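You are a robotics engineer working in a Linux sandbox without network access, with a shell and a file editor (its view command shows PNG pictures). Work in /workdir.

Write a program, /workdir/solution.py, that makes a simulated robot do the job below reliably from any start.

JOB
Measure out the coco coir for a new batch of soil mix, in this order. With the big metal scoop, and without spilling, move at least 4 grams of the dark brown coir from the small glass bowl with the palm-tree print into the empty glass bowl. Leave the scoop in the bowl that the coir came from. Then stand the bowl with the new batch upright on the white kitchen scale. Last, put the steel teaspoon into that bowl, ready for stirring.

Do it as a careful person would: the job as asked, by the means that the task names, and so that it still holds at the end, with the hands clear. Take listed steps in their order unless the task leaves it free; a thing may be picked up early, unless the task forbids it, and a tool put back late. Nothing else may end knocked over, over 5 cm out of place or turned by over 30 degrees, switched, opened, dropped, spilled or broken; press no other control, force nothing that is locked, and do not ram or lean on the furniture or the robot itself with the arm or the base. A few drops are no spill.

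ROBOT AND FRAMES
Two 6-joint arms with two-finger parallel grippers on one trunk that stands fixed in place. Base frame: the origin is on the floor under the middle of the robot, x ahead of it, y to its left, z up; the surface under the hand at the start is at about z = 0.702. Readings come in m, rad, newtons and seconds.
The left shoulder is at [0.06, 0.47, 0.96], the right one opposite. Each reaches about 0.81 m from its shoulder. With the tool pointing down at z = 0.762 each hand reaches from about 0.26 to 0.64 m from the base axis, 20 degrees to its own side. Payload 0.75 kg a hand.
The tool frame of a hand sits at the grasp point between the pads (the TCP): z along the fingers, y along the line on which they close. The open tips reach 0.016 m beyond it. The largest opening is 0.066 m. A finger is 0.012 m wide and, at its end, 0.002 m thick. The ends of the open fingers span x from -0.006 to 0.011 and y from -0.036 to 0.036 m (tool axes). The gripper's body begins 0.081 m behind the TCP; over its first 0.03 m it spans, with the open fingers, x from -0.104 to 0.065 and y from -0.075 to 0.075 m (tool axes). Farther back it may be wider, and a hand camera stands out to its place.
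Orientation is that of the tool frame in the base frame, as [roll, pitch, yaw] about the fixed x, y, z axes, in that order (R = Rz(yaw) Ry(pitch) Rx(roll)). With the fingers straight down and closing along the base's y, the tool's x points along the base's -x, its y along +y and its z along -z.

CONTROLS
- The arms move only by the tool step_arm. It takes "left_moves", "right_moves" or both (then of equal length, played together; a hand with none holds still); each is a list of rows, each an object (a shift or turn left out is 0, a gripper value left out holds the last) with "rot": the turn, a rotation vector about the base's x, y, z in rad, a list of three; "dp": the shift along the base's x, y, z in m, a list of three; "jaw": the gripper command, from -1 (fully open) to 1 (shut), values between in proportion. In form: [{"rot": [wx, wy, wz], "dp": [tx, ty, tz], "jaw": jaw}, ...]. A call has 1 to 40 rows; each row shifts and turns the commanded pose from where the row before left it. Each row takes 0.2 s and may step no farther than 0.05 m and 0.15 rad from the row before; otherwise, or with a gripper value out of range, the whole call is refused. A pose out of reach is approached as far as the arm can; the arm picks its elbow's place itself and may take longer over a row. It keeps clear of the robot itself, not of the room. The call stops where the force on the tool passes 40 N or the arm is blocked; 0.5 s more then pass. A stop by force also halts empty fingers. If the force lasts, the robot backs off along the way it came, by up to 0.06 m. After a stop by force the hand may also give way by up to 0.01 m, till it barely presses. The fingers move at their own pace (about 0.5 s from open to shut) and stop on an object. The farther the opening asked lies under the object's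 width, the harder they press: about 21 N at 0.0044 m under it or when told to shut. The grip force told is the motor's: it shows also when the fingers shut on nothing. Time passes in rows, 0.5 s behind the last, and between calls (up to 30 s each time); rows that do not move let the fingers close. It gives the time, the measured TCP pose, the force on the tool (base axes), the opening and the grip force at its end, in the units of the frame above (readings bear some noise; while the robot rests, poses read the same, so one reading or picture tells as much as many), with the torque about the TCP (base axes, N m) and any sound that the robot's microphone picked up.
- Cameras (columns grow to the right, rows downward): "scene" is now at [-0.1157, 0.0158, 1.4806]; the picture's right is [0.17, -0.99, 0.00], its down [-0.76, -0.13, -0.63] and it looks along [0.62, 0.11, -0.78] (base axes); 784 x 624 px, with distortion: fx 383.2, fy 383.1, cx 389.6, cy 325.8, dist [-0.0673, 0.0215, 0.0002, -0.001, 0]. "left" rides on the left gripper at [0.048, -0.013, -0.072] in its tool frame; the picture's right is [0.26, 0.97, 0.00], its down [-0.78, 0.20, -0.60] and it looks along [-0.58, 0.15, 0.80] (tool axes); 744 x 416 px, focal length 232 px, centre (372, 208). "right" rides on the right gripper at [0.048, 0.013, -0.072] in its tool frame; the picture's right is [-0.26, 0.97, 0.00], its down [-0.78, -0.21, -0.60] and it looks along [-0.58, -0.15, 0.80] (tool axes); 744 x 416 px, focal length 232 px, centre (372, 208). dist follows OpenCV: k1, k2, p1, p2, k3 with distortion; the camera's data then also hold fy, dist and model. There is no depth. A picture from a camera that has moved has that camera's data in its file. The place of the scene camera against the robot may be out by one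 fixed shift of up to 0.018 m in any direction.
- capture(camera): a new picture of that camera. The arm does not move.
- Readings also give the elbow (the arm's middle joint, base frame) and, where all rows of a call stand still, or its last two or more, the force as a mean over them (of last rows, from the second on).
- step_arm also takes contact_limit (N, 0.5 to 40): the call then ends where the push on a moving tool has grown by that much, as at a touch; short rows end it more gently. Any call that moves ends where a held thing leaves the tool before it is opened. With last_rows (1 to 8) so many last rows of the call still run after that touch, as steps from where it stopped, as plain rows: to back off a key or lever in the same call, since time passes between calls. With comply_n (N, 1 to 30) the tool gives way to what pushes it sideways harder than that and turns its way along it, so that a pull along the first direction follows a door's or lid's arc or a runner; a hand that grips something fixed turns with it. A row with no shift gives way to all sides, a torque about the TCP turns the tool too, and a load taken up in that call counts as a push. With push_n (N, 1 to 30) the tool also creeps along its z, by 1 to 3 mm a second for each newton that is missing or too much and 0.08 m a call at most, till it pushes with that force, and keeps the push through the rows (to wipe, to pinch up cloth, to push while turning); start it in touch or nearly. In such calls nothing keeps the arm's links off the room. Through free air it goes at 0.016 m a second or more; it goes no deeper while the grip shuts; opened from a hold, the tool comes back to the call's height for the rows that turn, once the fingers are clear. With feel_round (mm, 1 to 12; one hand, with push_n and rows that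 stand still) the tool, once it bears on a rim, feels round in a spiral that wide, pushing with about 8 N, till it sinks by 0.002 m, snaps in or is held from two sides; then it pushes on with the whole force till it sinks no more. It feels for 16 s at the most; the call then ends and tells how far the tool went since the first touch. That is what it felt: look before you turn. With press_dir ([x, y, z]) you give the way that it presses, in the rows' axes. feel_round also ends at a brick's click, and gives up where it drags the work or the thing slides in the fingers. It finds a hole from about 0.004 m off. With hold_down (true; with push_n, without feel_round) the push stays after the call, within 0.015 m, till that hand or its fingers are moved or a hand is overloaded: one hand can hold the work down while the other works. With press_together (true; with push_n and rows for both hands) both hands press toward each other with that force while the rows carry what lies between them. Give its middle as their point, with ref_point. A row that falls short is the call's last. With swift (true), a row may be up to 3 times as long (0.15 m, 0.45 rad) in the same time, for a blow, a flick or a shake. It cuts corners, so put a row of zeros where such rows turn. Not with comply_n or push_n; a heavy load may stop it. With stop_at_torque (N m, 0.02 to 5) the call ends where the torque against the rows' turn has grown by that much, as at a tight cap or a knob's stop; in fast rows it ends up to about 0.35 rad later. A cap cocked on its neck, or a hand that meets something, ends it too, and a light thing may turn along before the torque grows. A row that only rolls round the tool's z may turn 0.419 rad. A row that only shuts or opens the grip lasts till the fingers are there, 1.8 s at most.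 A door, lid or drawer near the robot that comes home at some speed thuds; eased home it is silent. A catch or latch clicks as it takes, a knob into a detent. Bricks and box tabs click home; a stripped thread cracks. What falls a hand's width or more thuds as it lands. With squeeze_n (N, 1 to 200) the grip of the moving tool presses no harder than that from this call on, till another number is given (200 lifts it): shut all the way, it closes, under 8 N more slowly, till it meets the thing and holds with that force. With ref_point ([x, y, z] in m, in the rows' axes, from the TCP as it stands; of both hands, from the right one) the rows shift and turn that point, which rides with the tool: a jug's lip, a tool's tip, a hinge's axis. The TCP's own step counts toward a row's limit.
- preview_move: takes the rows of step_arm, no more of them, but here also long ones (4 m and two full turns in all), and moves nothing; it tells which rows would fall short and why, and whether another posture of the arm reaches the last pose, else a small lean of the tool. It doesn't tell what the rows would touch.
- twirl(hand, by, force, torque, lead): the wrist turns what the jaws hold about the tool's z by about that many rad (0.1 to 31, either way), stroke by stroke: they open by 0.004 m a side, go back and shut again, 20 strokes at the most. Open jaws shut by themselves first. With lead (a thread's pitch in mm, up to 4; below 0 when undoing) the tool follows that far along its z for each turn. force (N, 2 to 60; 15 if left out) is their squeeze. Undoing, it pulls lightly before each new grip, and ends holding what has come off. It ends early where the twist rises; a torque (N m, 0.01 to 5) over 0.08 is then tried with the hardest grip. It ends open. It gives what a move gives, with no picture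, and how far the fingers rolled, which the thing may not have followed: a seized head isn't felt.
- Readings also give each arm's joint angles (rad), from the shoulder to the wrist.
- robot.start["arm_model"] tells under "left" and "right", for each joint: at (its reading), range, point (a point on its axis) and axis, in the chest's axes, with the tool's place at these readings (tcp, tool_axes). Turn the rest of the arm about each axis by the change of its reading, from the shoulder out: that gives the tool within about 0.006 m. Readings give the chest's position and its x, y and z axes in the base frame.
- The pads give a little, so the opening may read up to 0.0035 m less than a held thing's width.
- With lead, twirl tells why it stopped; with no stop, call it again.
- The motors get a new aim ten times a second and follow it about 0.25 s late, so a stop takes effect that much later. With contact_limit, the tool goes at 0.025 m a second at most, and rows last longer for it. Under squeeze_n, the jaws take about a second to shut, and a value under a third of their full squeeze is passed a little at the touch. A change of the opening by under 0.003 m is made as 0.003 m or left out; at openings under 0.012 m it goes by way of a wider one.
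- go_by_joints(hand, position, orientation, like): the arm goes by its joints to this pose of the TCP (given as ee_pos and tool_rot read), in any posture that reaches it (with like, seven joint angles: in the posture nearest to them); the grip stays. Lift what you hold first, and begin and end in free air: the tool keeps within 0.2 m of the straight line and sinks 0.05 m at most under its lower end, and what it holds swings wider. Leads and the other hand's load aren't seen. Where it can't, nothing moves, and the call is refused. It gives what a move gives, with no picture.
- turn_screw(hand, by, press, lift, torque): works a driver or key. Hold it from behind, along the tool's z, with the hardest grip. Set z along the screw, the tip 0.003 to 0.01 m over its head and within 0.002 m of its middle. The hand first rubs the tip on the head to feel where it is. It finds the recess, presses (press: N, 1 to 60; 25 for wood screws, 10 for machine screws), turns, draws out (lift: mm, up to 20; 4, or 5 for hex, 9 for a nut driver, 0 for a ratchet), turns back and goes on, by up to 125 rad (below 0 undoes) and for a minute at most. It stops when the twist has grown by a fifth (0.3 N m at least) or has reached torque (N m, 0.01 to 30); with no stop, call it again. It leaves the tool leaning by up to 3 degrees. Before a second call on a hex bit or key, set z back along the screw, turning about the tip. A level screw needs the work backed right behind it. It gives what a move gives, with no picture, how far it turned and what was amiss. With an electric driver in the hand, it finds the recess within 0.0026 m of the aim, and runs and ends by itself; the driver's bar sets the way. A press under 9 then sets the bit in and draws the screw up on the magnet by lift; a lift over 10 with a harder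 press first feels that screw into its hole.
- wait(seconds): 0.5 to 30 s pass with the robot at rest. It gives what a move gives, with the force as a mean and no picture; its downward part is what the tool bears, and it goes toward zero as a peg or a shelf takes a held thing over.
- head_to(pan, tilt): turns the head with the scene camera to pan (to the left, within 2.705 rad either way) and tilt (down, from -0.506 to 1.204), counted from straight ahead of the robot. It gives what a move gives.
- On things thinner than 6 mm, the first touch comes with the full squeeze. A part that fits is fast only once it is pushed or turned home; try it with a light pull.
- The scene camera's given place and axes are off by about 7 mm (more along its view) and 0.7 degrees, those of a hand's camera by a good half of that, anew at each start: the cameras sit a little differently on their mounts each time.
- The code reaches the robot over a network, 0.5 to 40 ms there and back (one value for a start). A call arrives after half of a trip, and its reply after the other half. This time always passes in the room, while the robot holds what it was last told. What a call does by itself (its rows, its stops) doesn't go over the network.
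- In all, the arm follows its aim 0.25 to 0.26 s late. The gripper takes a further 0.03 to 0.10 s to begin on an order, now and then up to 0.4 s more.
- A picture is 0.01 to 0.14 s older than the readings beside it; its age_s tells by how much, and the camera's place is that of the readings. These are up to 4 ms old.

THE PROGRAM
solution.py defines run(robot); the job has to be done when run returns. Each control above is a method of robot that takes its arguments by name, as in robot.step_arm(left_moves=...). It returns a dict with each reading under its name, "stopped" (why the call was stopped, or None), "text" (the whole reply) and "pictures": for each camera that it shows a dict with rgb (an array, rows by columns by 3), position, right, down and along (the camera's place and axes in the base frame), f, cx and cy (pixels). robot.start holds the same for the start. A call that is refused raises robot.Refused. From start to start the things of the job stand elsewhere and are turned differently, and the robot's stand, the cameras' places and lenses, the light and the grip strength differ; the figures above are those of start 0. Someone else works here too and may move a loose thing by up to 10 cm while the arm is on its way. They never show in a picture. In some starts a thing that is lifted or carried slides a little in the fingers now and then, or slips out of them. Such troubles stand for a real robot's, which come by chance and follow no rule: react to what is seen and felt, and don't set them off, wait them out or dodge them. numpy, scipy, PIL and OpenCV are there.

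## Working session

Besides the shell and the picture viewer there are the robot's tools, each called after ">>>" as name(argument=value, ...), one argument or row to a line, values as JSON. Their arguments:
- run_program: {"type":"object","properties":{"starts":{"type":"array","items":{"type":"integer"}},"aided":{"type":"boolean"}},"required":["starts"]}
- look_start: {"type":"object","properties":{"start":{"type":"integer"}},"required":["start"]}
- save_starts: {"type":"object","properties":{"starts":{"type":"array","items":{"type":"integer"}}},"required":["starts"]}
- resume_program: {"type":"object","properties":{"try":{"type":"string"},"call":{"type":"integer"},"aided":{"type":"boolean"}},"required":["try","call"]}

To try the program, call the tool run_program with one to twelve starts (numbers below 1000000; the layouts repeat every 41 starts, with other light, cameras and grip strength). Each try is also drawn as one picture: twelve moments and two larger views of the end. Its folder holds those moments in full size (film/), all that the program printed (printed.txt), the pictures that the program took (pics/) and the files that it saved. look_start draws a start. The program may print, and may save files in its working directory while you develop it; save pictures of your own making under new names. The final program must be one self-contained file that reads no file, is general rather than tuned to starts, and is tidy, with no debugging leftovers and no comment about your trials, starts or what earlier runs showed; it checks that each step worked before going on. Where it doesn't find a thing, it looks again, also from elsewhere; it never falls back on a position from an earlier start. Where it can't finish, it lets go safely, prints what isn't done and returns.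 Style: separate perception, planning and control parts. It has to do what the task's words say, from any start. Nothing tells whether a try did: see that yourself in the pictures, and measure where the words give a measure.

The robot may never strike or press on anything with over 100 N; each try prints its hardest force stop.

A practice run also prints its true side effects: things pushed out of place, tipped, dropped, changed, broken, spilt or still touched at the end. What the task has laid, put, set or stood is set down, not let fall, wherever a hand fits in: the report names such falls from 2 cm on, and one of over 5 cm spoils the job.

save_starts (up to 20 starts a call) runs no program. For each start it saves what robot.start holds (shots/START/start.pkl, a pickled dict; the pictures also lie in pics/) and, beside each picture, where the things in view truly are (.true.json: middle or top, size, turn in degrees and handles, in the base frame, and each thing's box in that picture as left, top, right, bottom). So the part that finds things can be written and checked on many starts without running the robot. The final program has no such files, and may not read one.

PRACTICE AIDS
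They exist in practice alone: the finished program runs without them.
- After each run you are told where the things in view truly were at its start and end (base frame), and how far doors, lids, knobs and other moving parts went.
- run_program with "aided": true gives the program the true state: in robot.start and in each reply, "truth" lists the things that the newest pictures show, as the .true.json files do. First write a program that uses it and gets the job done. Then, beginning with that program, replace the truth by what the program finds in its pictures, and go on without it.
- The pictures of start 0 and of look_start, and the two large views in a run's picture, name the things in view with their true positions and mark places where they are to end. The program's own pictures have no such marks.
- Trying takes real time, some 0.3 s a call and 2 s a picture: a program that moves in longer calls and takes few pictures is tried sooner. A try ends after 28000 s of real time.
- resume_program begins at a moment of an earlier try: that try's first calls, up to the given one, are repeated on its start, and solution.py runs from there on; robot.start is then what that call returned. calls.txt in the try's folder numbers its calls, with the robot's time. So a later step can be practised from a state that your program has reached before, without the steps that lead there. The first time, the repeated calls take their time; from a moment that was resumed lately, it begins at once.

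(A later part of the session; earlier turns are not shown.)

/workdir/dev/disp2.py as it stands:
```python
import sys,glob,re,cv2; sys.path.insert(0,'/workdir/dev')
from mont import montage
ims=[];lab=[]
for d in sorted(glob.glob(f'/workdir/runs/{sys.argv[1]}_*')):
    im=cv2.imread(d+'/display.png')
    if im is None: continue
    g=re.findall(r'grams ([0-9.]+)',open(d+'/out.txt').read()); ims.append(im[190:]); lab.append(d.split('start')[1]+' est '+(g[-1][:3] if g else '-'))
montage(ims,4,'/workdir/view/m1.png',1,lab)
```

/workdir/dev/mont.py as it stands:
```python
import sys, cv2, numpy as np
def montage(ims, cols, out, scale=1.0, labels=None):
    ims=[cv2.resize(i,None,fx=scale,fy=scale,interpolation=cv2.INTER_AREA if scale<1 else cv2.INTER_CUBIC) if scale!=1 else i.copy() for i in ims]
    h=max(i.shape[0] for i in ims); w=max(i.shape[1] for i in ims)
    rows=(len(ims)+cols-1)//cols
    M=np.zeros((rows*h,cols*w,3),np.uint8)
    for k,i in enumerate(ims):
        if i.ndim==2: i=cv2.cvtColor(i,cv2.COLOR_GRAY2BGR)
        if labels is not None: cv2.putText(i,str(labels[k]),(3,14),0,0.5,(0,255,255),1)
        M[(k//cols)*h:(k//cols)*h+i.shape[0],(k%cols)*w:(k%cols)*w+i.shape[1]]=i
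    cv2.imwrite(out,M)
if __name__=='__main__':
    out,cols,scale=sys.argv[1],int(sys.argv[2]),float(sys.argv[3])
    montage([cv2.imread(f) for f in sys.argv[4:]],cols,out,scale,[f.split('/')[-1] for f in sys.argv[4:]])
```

View /workdir/view/m1.png

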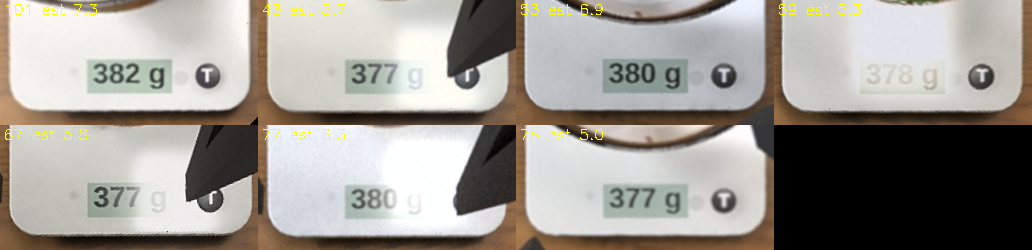

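>>> run_program(
  starts=[83,85,86,88,89,90,91,92],
  aided=true,
)

```text
start 83: the program ran to its end; ended at 1065 s after 541 calls; force stops 0; side effects: none; picture: runs/034_start83/film.png
truly, at the start (base frame, m): flour scoop middle [0.323, -0.315, 0.723], turned -129.0 degrees; small palm-print bowl middle [0.51, -0.22, 0.738], turned -90.0 degrees; medium palm-print bowl middle [0.42, -0.05, 0.742], turned -90.0 degrees; kitchen scale pan top [0.388, 0.14, 0.72], turned -90.0 degrees; teaspoon middle [0.554, -0.057, 0.709], turned 84.0 degrees; kitchen scale tare button middle [0.284, 0.085, 0.721], slid to -0.0 (shut 0.0, open 0.002); small nursery pot middle [0.545, -0.42, 0.744], turned -90.0 degrees; kitchen scale middle [0.37, 0.14, 0.711], turned -90.0 degrees; potted climbing plant middle [0.74, -0.37, 0.815], turned -90.0 degrees
truly, at the end (base frame, m): flour scoop middle [0.463, -0.204, 0.788], turned 166.0 degrees; small palm-print bowl middle [0.51, -0.22, 0.738], turned -90.0 degrees; medium palm-print bowl middle [0.388, 0.14, 0.76], turned -97.0 degrees; kitchen scale pan top [0.388, 0.14, 0.72], turned -90.0 degrees; teaspoon middle [0.377, 0.147, 0.76], turned -23.0 degrees; small nursery pot middle [0.545, -0.42, 0.744], turned -90.0 degrees; wooden spoon middle [0.3, -0.7, 0.71], turned -90.0 degrees; plain glass tumbler middle [0.565, 0.325, 0.745], turned -20.0 degrees
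truly, parts that move: kitchen scale tare button slides from 0 (shut) to 2 (open) mm: -0 at the start, -0 to -0 on the way, -0 at the end; left table drawer slides from 0 (shut) to 300 (open) mm: 0 at the start, 0 to 0 on the way, 0 at the end
g=0.1 g=5.8 T: 297 the left arm stopped: stopped in row 16 (left hand): the held thing le
T: 408 the left arm stopped: stopped in row 13 (left hand): the held thing le
T: 462 the left arm stopped: stopped in row 4 (left hand): the held thing lef

start 85: the program ran to its end; ended at 809 s after 382 calls; force stops 0; side effects: none; picture: runs/034_start85/film.png
truly, at the start (base frame, m): flour scoop middle [0.33, -0.227, 0.723], turned -124.0 degrees; small palm-print bowl middle [0.51, -0.12, 0.738], turned -90.0 degrees; medium palm-print bowl middle [0.42, 0.05, 0.742], turned -90.0 degrees; kitchen scale pan top [0.388, 0.24, 0.72], turned -90.0 degrees; teaspoon middle [0.606, 0.088, 0.709], turned 127.0 degrees; kitchen scale tare button middle [0.284, 0.185, 0.721], slid to -0.0 (shut 0.0, open 0.002); kitchen scale middle [0.37, 0.24, 0.711], turned -90.0 degrees; small nursery pot middle [0.545, -0.32, 0.744], turned -90.0 degrees
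truly, at the end (base frame, m): flour scoop middle [0.464, -0.098, 0.788], turned 162.0 degrees; small palm-print bowl middle [0.51, -0.12, 0.738], turned -90.0 degrees; medium palm-print bowl middle [0.387, 0.241, 0.76], turned -94.0 degrees; kitchen scale pan top [0.388, 0.24, 0.72], turned -90.0 degrees; teaspoon middle [0.388, 0.251, 0.759], turned -93.0 degrees; wooden spoon middle [0.3, -0.6, 0.71], turned -90.0 degrees; plain glass tumbler middle [0.565, 0.425, 0.745], turned -20.0 degrees; small nursery pot middle [0.545, -0.32, 0.744], turned -90.0 degrees; measuring jug middle [0.55, -0.75, 0.774], turned -70.0 degrees; kitchen scale middle [0.37, 0.24, 0.711], turned -90.0 degrees
truly, parts that move: kitchen scale tare button slides from 0 (shut) to 2 (open) mm: -0 at the start, -0 to -0 on the way, -0 at the end; left table drawer slides from 0 (shut) to 300 (open) mm: 0 at the start, 0 to 0 on the way, 0 at the end
g=0.6 g=6.6

start 86: the program ran to its end; ended at 566 s after 284 calls; force stops 0; side effects: none; picture: runs/034_start86/film.png
truly, at the start (base frame, m): flour scoop middle [0.263, -0.176, 0.723], turned 87.0 degrees; small palm-print bowl middle [0.46, -0.152, 0.738], turned 120.0 degrees; medium palm-print bowl middle [0.381, 0.055, 0.742], turned -2.0 degrees; kitchen scale pan top [0.388, 0.24, 0.72], turned -90.0 degrees; teaspoon middle [0.588, 0.11, 0.709], turned -135.0 degrees; small nursery pot middle [0.545, -0.32, 0.744], turned -90.0 degrees; kitchen scale tare button middle [0.284, 0.185, 0.721], slid to -0.0 (shut 0.0, open 0.002); kitchen scale middle [0.37, 0.24, 0.711], turned -90.0 degrees
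truly, at the end (base frame, m): flour scoop middle [0.461, -0.203, 0.789], turned -89.0 degrees; small palm-print bowl middle [0.46, -0.152, 0.738], turned 120.0 degrees; medium palm-print bowl middle [0.388, 0.241, 0.76], turned -7.0 degrees; kitchen scale pan top [0.388, 0.24, 0.72], turned -90.0 degrees; teaspoon middle [0.373, 0.239, 0.76], turned -20.0 degrees; wooden spoon middle [0.3, -0.6, 0.71], turned -90.0 degrees; plain glass tumbler middle [0.565, 0.425, 0.745], turned -20.0 degrees; small nursery pot middle [0.545, -0.32, 0.744], turned -90.0 degrees; measuring jug middle [0.55, -0.75, 0.774], turned -70.0 degrees
truly, parts that move: kitchen scale tare button slides from 0 (shut) to 2 (open) mm: -0 at the start, -0 to -0 on the way, -0 at the end
g=5.9

start 88: the program ran to its end; ended at 748 s after 368 calls; force stops 0; side effects: none; picture: runs/034_start88/film.png
truly, at the start (base frame, m): flour scoop middle [0.319, -0.161, 0.723], turned 96.0 degrees; small palm-print bowl middle [0.46, -0.12, 0.738], turned -90.0 degrees; medium palm-print bowl middle [0.37, 0.05, 0.742], turned -90.0 degrees; kitchen scale pan top [0.338, 0.24, 0.72], turned -90.0 degrees; teaspoon middle [0.531, 0.095, 0.709], turned -58.0 degrees; small nursery pot middle [0.495, -0.32, 0.744], turned -90.0 degrees; kitchen scale tare button middle [0.234, 0.185, 0.721], slid to -0.0 (shut 0.0, open 0.002); kitchen scale middle [0.32, 0.24, 0.711], turned -90.0 degrees; potted climbing plant middle [0.69, -0.27, 0.815], turned -90.0 degrees; small flamingo bowl middle [0.61, 0.295, 0.738], turned -35.0 degrees
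truly, at the end (base frame, m): flour scoop middle [0.415, -0.095, 0.79], turned 152.0 degrees; small palm-print bowl middle [0.46, -0.12, 0.738], turned -90.0 degrees; medium palm-print bowl middle [0.335, 0.237, 0.76], turned -87.0 degrees; kitchen scale pan top [0.338, 0.24, 0.72], turned -90.0 degrees; teaspoon middle [0.301, 0.254, 0.772], turned -40.0 degrees; wooden spoon middle [0.25, -0.6, 0.71], turned -90.0 degrees; plain glass tumbler middle [0.515, 0.425, 0.745], turned -20.0 degrees; small nursery pot middle [0.495, -0.32, 0.744], turned -90.0 degrees; measuring jug middle [0.5, -0.75, 0.774], turned -70.0 degrees
truly, parts that move: kitchen scale tare button slides from 0 (shut) to 2 (open) mm: -0 at the start, -0 to -0 on the way, -0 at the end
g=0.4 g=5.1 T: 312 the teaspoon isn't where it was

start 89: the program ran to its end; ended at 642 s after 318 calls; force stops 0; side effects: none; picture: runs/034_start89/film.png
truly, at the start (base frame, m): flour scoop middle [0.308, -0.189, 0.723], turned 33.0 degrees; small palm-print bowl middle [0.51, -0.12, 0.738], turned -90.0 degrees; medium palm-print bowl middle [0.42, 0.05, 0.742], turned -90.0 degrees; kitchen scale pan top [0.388, 0.24, 0.72], turned -90.0 degrees; teaspoon middle [0.61, 0.09, 0.709], turned -163.0 degrees; kitchen scale tare button middle [0.284, 0.185, 0.721], slid to -0.0 (shut 0.0, open 0.002); kitchen scale middle [0.37, 0.24, 0.711], turned -90.0 degrees; small nursery pot middle [0.545, -0.32, 0.744], turned -90.0 degrees
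truly, at the end (base frame, m): flour scoop middle [0.469, -0.092, 0.788], turned 150.0 degrees; small palm-print bowl middle [0.51, -0.12, 0.738], turned -90.0 degrees; medium palm-print bowl middle [0.39, 0.238, 0.76], turned -93.0 degrees; kitchen scale pan top [0.388, 0.24, 0.72], turned -90.0 degrees; teaspoon middle [0.388, 0.251, 0.759], turned -70.0 degrees; wooden spoon middle [0.3, -0.6, 0.71], turned -90.0 degrees; plain glass tumbler middle [0.565, 0.425, 0.745], turned -20.0 degrees; small nursery pot middle [0.545, -0.32, 0.744], turned -90.0 degrees; measuring jug middle [0.55, -0.75, 0.774], turned -70.0 degrees; kitchen scale middle [0.37, 0.24, 0.711], turned -90.0 degrees
truly, parts that move: kitchen scale tare button slides from 0 (shut) to 2 (open) mm: -0 at the start, -0 to -0 on the way, -0 at the end; left table drawer slides from 0 (shut) to 300 (open) mm: 0 at the start, 0 to 0 on the way, 0 at the end
g=5.5

start 90: the program ran to its end; ended at 718 s after 353 calls; force stops 0; side effects: none; picture: runs/034_start90/film.png
truly, at the start (base frame, m): flour scoop middle [0.27, -0.291, 0.723], turned -81.0 degrees; small palm-print bowl middle [0.41, -0.17, 0.738], turned -90.0 degrees; medium palm-print bowl middle [0.32, 0.0, 0.742], turned -90.0 degrees; kitchen scale pan top [0.288, 0.19, 0.72], turned -90.0 degrees; teaspoon middle [0.493, 0.012, 0.709], turned -23.0 degrees; kitchen scale middle [0.27, 0.19, 0.711], turned -90.0 degrees; small flamingo bowl middle [0.56, 0.245, 0.738], turned -35.0 degrees; small nursery pot middle [0.445, -0.37, 0.744], turned -90.0 degrees; plain glass tumbler middle [0.465, 0.375, 0.745], turned -20.0 degrees; potted climbing plant middle [0.64, -0.32, 0.815], turned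 -90.0 degrees; paper cocktail parasol middle [0.771, 0.169, 0.83], turned -85.0 degrees
truly, at the end (base frame, m): flour scoop middle [0.383, -0.212, 0.789], turned -117.0 degrees; small palm-print bowl middle [0.41, -0.17, 0.738], turned -90.0 degrees; medium palm-print bowl middle [0.29, 0.187, 0.76], turned -88.0 degrees; kitchen scale pan top [0.288, 0.19, 0.72], turned -90.0 degrees; teaspoon middle [0.274, 0.191, 0.76], turned -52.0 degrees; small nursery pot middle [0.445, -0.37, 0.744], turned -90.0 degrees; plain glass tumbler middle [0.465, 0.375, 0.745], turned -20.0 degrees; wooden spoon middle [0.2, -0.65, 0.71], turned -90.0 degrees; measuring jug middle [0.45, -0.8, 0.774], turned -70.0 degrees; palm-print tumbler middle [0.59, 0.385, 0.745], turned 0.0 degrees; potted climbing plant middle [0.64, -0.32, 0.815], turned -90.0 degrees
truly, parts that move: kitchen scale tare button slides from 0 (shut) to 2 (open) mm: -0 at the start, -0 to -0 on the way, -0 at the end
g=4.7 g=6.0

start 91: the program ran to its end; ended at 928 s after 445 calls; force stops 0; side effects: none; picture: runs/034_start91/film.png
truly, at the start (base frame, m): flour scoop middle [0.249, -0.136, 0.723], turned 92.0 degrees; small palm-print bowl middle [0.51, -0.12, 0.738], turned -90.0 degrees; medium palm-print bowl middle [0.42, 0.05, 0.742], turned -90.0 degrees; kitchen scale pan top [0.388, 0.24, 0.72], turned -90.0 degrees; teaspoon middle [0.603, 0.103, 0.709], turned -33.0 degrees; kitchen scale tare button middle [0.284, 0.185, 0.721], slid to -0.0 (shut 0.0, open 0.002); kitchen scale middle [0.37, 0.24, 0.711], turned -90.0 degrees; small nursery pot middle [0.545, -0.32, 0.744], turned -90.0 degrees
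truly, at the end (base frame, m): flour scoop middle [0.462, -0.107, 0.788], turned 166.0 degrees; small palm-print bowl middle [0.51, -0.12, 0.738], turned -90.0 degrees; medium palm-print bowl middle [0.389, 0.239, 0.76], turned -91.0 degrees; kitchen scale pan top [0.388, 0.24, 0.72], turned -90.0 degrees; teaspoon middle [0.379, 0.245, 0.759], turned -22.0 degrees; wooden spoon middle [0.3, -0.6, 0.71], turned -90.0 degrees; plain glass tumbler middle [0.565, 0.425, 0.745], turned -20.0 degrees; small nursery pot middle [0.545, -0.32, 0.744], turned -90.0 degrees; measuring jug middle [0.55, -0.75, 0.774], turned -70.0 degrees
truly, parts that move: kitchen scale tare button slides from 0 (shut) to 2 (open) mm: -0 at the start, -0 to -0 on the way, -0 at the end
g=0.1 g=4.7 g=5.2

start 92: the program ran to its end; ended at 727 s after 354 calls; force stops 0; side effects: none; picture: runs/034_start92/film.png
truly, at the start (base frame, m): flour scoop middle [0.27, -0.4, 0.723], turned -86.0 degrees; small palm-print bowl middle [0.41, -0.22, 0.738], turned -90.0 degrees; medium palm-print bowl middle [0.32, -0.05, 0.742], turned -90.0 degrees; kitchen scale pan top [0.288, 0.14, 0.72], turned -90.0 degrees; teaspoon middle [0.497, -0.021, 0.709], turned -36.0 degrees; small nursery pot middle [0.445, -0.42, 0.744], turned -90.0 degrees; kitchen scale middle [0.27, 0.14, 0.711], turned -90.0 degrees; potted climbing plant middle [0.64, -0.37, 0.815], turned -90.0 degrees
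truly, at the end (base frame, m): flour scoop middle [0.367, -0.247, 0.789], turned -149.0 degrees; small palm-print bowl middle [0.41, -0.22, 0.738], turned -90.0 degrees; medium palm-print bowl middle [0.287, 0.14, 0.76], turned -93.0 degrees; kitchen scale pan top [0.288, 0.14, 0.72], turned -90.0 degrees; teaspoon middle [0.286, 0.151, 0.759], turned -69.0 degrees; small nursery pot middle [0.445, -0.42, 0.744], turned -90.0 degrees; plain glass tumbler middle [0.465, 0.325, 0.745], turned -20.0 degrees; potted climbing plant middle [0.64, -0.37, 0.815], turned -90.0 degrees; wooden spoon middle [0.2, -0.7, 0.71], turned -90.0 degrees
truly, parts that move: kitchen scale tare button slides from 0 (shut) to 2 (open) mm: -0 at the start, -0 to -0 on the way, -0 at the end
g=4.1 g=5.5
```

```bash
cd /workdir && sed -n '/weigh/,$p' runs/034_start83/out.txt | grep -v "flour scoop" | cut -c1-165 | head -90; python3 dev/disp2.py 034 2>/dev/null
```

```text
[267 v82 t561] weigh
[267 v82 t561] inspect batch bowl
   #35 locate batch bowl v82-84 [413 -56 701] ypr[0 0 0] ev 0.61/285 other 0.10/196 moved [0 0 0] 0deg 0.2s
   #36 locate scale v82-84 [365 136 702] ypr[0 0 0] ev 0.58/232 other 0.32/248 moved [ 1  1 -1] 0deg 0.3s
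[274 v85 t574] grasp batch bowl
   #37 locate batch bowl v85-86 [413 -56 701] ypr[0 0 0] ev 0.49/108 other 0.09/113 moved [1 0 0] 0deg 0.2s
   -> left open 0.0031 planned [-21  78  67] ypr[-165    0 -168] err [-0.893 -2.953  0.018]
[286 v87 t594] check_hold scale
   #38 in_hand batch bowl v87-90 [412 -50 729] ypr[0 2 5] ev 0.48/223 other - moved [  1   0 -10] 5deg 0.5s
   held batch bowl open 0.0026 F [ 4. -6. -9.] hold [-23  76  70] ypr[-166    1 -163] ([0.422, -0.047, 0.774], 6)
   #39 locate scale v87-90 [364 137 702] ypr[-1  0  0] ev 0.64/237 other 0.30/260 moved [-1  1  0] 0deg 0.4s
STOPPED 297 stopped in row 16 (left hand): the held thing left the tool; the commanded pose is now the measured one
   TROUBLE 297 the left arm stopped: stopped in row 16 (left hand): the held thing left the tool; the commanded pose is now the measured one
[298 v91 t625] weigh
[298 v91 t625] inspect batch bowl
   #40 locate batch bowl v91-93 [392  68 720] ypr[-11   0   0] ev 0.55/278 other 0.06/237 moved [  0 -22 -43] 2deg 0.3s
   #41 locate scale v91-93 [363 136 702] ypr[0 0 0] ev 0.57/279 other 0.32/257 moved [-1 -1  0] 0deg 0.2s
[307 v94 t639] grasp batch bowl
   #42 locate batch bowl v94-95 [393  67 720] ypr[-11   0   0] ev 0.47/131 other 0.06/82 moved [ 0 -1  0] 0deg 0.2s
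   -> left open 0.0031 planned [40 70 67] ypr[ 150    0 -168] err [ 0.203 -1.49   0.538]
[319 v96 t658] check_hold scale
   #43 in_hand batch bowl v96-99 [406  59 755] ypr[-11 -15  -2] ev 0.31/256 other - moved [-1 -3 -8] 15deg 0.4s
   held batch bowl open 0.0034 F [ 6. -5. -8.] hold [45 70 67] ypr[ 149  -14 -162] ([0.4, 0.078, 0.778], 10)
   #44 locate scale v96-99 [364 135 702] ypr[0 0 0] ev 0.59/296 other 0.31/327 moved [ 1 -1  0] 0deg 0.3s
[330 v100 t679] check_hold scale
   #45 in_hand batch bowl v100-103 [377 146 742] ypr[-11   5   6] ev 0.44/267 other - moved [ -3   4 -13] 8deg 0.4s
   held batch bowl open 0.0026 F [12. -7. -9.] hold [44 71 79] ypr[ 150   -6 -160] ([0.384, 0.147, 0.782], 10)
   #46 locate scale v100-103 [364 136 703] ypr[-1  0  0] ev 0.59/305 other 0.30/332 moved [0 1 0] 0deg 0.3s
[341 v104 t701] check_hold scale
   #47 in_hand batch bowl v104-107 [380 135 750] ypr[-11   1   0] ev 0.51/258 other - moved [-1  0 -1] 2deg 0.6s
   held batch bowl open 0.0026 F [-4.  2. -2.] hold [45 70 80] ypr[ 150   -4 -161] ([0.386, 0.14, 0.791], 2)
   #48 locate scale v104-107 [364 136 703] ypr[-1  0  0] ev 0.60/304 other 0.27/331 moved [0 0 0] 0deg 0.3s
[354 v108 t724] release
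   MOVED 355 medium palm-print bowl [0.388, 0.141, 0.761] -97.0 -> [0.388, 0.14, 0.76] -97.0 tilt 0
[356 v108 t727] weigh
[356 v108 t727] inspect batch bowl
   #49 locate batch bowl v108-110 [382 134 720] ypr[-12   0   0] ev 0.54/234 other 0.09/211 moved [-1 -1 -1] 1deg 0.3s
   #50 locate scale v108-110 [363 135 703] ypr[-1  0  0] ev 0.53/223 other 0.30/201 moved [-1  0  0] 0deg 0.3s
[367 v112 t742] add_spoon
[367 v112 t742] inspect teaspoon
   #51 locate teaspoon v112-114 [546 -65 702] ypr[82  0 -2] ev 0.52/199 other 0.27/167 moved [-1  0  0] 0deg 0.3s
   #52 locate batch bowl v112-114 [382 135 720] ypr[-12   0   0] ev 0.35/96 other 0.13/96 moved [1 1 0] 0deg 0.2s
[375 v115 t757] take teaspoon
[375 v115 t757] grasp teaspoon
   #53 locate teaspoon v115-116 [547 -64 702] ypr[82  0 -2] ev 0.52/155 other 0.08/91 moved [1 1 0] 0deg 0.3s
   MOVED 384 teaspoon [0.554, -0.057, 0.709] 84.0 -> [0.551, -0.057, 0.713] 79.0 tilt 84
   -> right open 0.0019 planned [-11   1  20] ypr[-179   15 -175] err [-1.589  1.539  0.603]
[387 v117 t782] release
   MOVED 388 teaspoon [0.353, -0.053, 0.718] -5.0 -> [0.354, -0.043, 0.709] 5.0 tilt 5
   MOVED 389 teaspoon [0.354, -0.043, 0.709] 5.0 -> [0.355, -0.045, 0.709] 5.0 tilt 18
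[389 v117 t785] add_spoon
[389 v117 t785] inspect teaspoon
   #54 locate teaspoon v117-119 [347 -51 702] ypr[3 0 0] ev 0.49/261 other 0.18/207 moved [ 2 12 -5] 18deg 0.4s
   #55 locate batch bowl v117-119 [381 135 720] ypr[-12   0   0] ev 0.40/134 other 0.13/106 moved [-1 -1  0] 0deg 0.2s
[397 v120 t795] take teaspoon
[397 v120 t795] grasp teaspoon
   #56 locate teaspoon v120-121 [346 -50 702] ypr[2 0 0] ev 0.49/86 other 0.10/90 moved [-1  1  0] 1deg 0.2s
   MOVED 407 teaspoon [0.355, -0.045, 0.709] 5.0 -> [0.355, -0.048, 0.713] -2.0 tilt 92
   -> left open 0.0019 planned [-13   0  20] ypr[180  27 180] err [ 1.146 -2.887  2.06 ]
STOPPED 408 stopped in row 13 (left hand): the held thing left the tool; the commanded pose is now the measured one
   TROUBLE 408 the left arm stopped: stopped in row 13 (left hand): the held thing left the tool; the commanded pose is now the measured one
[409 v122 t820] add_spoon
[409 v122 t820] inspect teaspoon
   #57 locate teaspoon v122-124 [311 -57 702] ypr[13  0  0] ev 0.54/260 other 0.31/221 moved [ -34   -6 -110] 26deg 0.3s
   #58 locate batch bowl v122-124 [382 136 720] ypr[-12   0   0] ev 0.35/243 other 0.06/185 moved [0 1 0] 0deg 0.2s
[417 v125 t831] take teaspoon
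[417 v125 t831] grasp teaspoon
   #59 locate teaspoon v125-126 [312 -58 702] ypr[14  0  0] ev 0.50/123 other 0.35/100 moved [ 1 -1  0] 0deg 0.2s
   -> right open 0.0058 planned [-8  0 17] ypr[180   0 180] err [-0.003  2.084  1.648]
[430 v127 t856] release
   MOVED 431 teaspoon [0.358, -0.048, 0.711] -14.0 -> [0.358, -0.048, 0.709] -15.0 tilt 0
[432 v127 t859] add_spoon
[432 v127 t859] inspect teaspoon
   #60 locate teaspoon v127-129 [349 -53 704] ypr[-14   0   0] ev 0.56/270 other 0.24/198 moved [-2  2  0] 1deg 0.4s
   #61 locate batch bowl v127-129 [381 134 720] ypr[-12   0   0] ev 0.39/133 other 0.11/125 moved [ 0 -2  0] 0deg 0.2s
[440 v130 t872] take teaspoon
[440 v130 t872] grasp teaspoon
   #62 locate teaspoon v130-131 [346 -52 704] ypr[-15   0   0] ev 0.54/86 other 0.13/90 moved [-3  1  0] 0deg 0.3s
   MOVED 450 teaspoon [0.358, -0.048, 0.709] -15.0 -> [0.357, -0.051, 0.709] -13.0 tilt 6
   -> left open 0.0058 planned [-13   0  20] ypr[180  27 180] err [ 0.344 -1.54   1.242]
[451 v132 t900] check_hold batch bowl
   held teaspoon open 0.0058 F [ 2. -6. -5.] hold [-13  -2  21] ypr[-180   27 -179] ([0.359, -0.052, 0.833], 5)
   #63 locate batch bowl v132-135 [382 135 720] ypr[-12   0   0] ev 0.44/267 other 0.09/282 moved [1 1 0] 0deg 0.4s
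STOPPED 462 stopped in row 4 (left hand): the held thing left the tool; the commanded pose is now the measured one
   TROUBLE 462 the left arm stopped: stopped in row 4 (left hand): the held thing left the tool; the commanded pose is now the measured one
[463 v136 t922] add_spoon
[463 v136 t922] inspect teaspoon
   #64 locate teaspoon v136-138 [259  -8 702] ypr[-21   0   0] ev 0.46/231 other 0.38/174 moved [ -68    8 -231] 7deg 0.3s
   #65 locate batch bowl v136-138 [382 136 720] ypr[-12   0   0] ev 0.44/182 other 0.08/226 moved [0 1 0] 0deg 0.3s
[471 v139 t934] take teaspoon
```

View /workdir/view/m1.png

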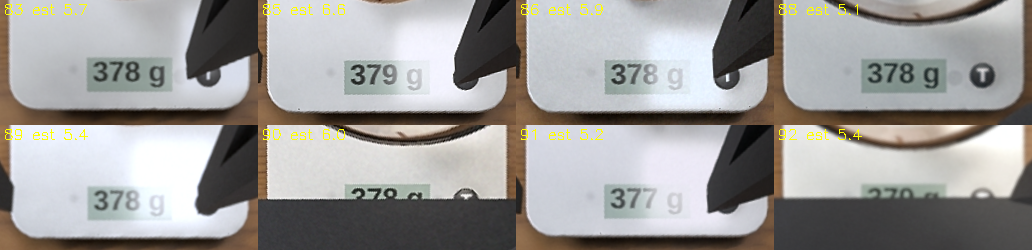

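```bash
cd /workdir; ls; ls src dev; cat dev/build.sh; wc -l src/*.py
```

```text
__pycache__
dev
pics
runs
shots
solution.py
src
start0
view
dev:
__pycache__
build.sh
c1.py
cal.py
cal2.py
calls.py
common.py
d1.py
d2.py
d3.py
d4.py
design.py
disp.py
disp2.py
display.png
dry.py
dryall.sh
dummy.py
e1.py
e2.py
e3.py
e4.py
e5.py
e6.py
ed.py
fitm.py
fitm0.py
fr.py
g1.py
g2.py
g3.py
g4.py
g5.py
g6.py
g7.py
harness.py
harness_old.py
holds.pkl
jl.py
lay.py
lib.py
mont.py
p1.py
p2.py
p3.py
p4.py
p5.py
p6.py
pl.py
rp.py
sfm.py
sol.py
src_0500
src_0815
src_0830
src_1130
stub.py
summ.py
t0.py
t1.py
t2.py
t3.py
t4.py
t5.py
t6.py
t7.py
t8.py
t9.py
trace.py
track.pkl
truth.py
v1.py
v2.py
v3.py
v4.py
v5.py
vv.py
w1.py
w10.py
w11.py
w12.py
w13.py
w14.py
w2.py
w3.py
w4.py
w5.py
w6.py
w7.py
w8.py
w9.py
x1.py
x2.py
x3.py
x4.py
x4o.py
x5.py
x6.py
x7.py
z1.py

src:
10_geometry.py
15_shapes.py
20_control.py
30_calibration.py
40_perception.py
50_planning.py
60_job.py
#!/bin/bash
# [REPLAY="run,n"] build.sh [experiment files]  -> solution.py ; also dev/sol.py for offline use
cd /workdir
R=None; [ -n "$REPLAY" ] && R="('${REPLAY%,*}',${REPLAY#*,})"
{ cat src/*.py dev/harness.py; echo "REPLAY=$R"; [ -n "$1" ] && cat "$@"; } > dev/sol.py
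if [ -n "$1" ]; then cp dev/sol.py solution.py; else cat src/*.py > solution.py; fi
python3 -m py_compile solution.py
  277 src/10_geometry.py
  239 src/15_shapes.py
  178 src/20_control.py
  100 src/30_calibration.py
  336 src/40_perception.py
  433 src/50_planning.py
  408 src/60_job.py
 1971 total
```

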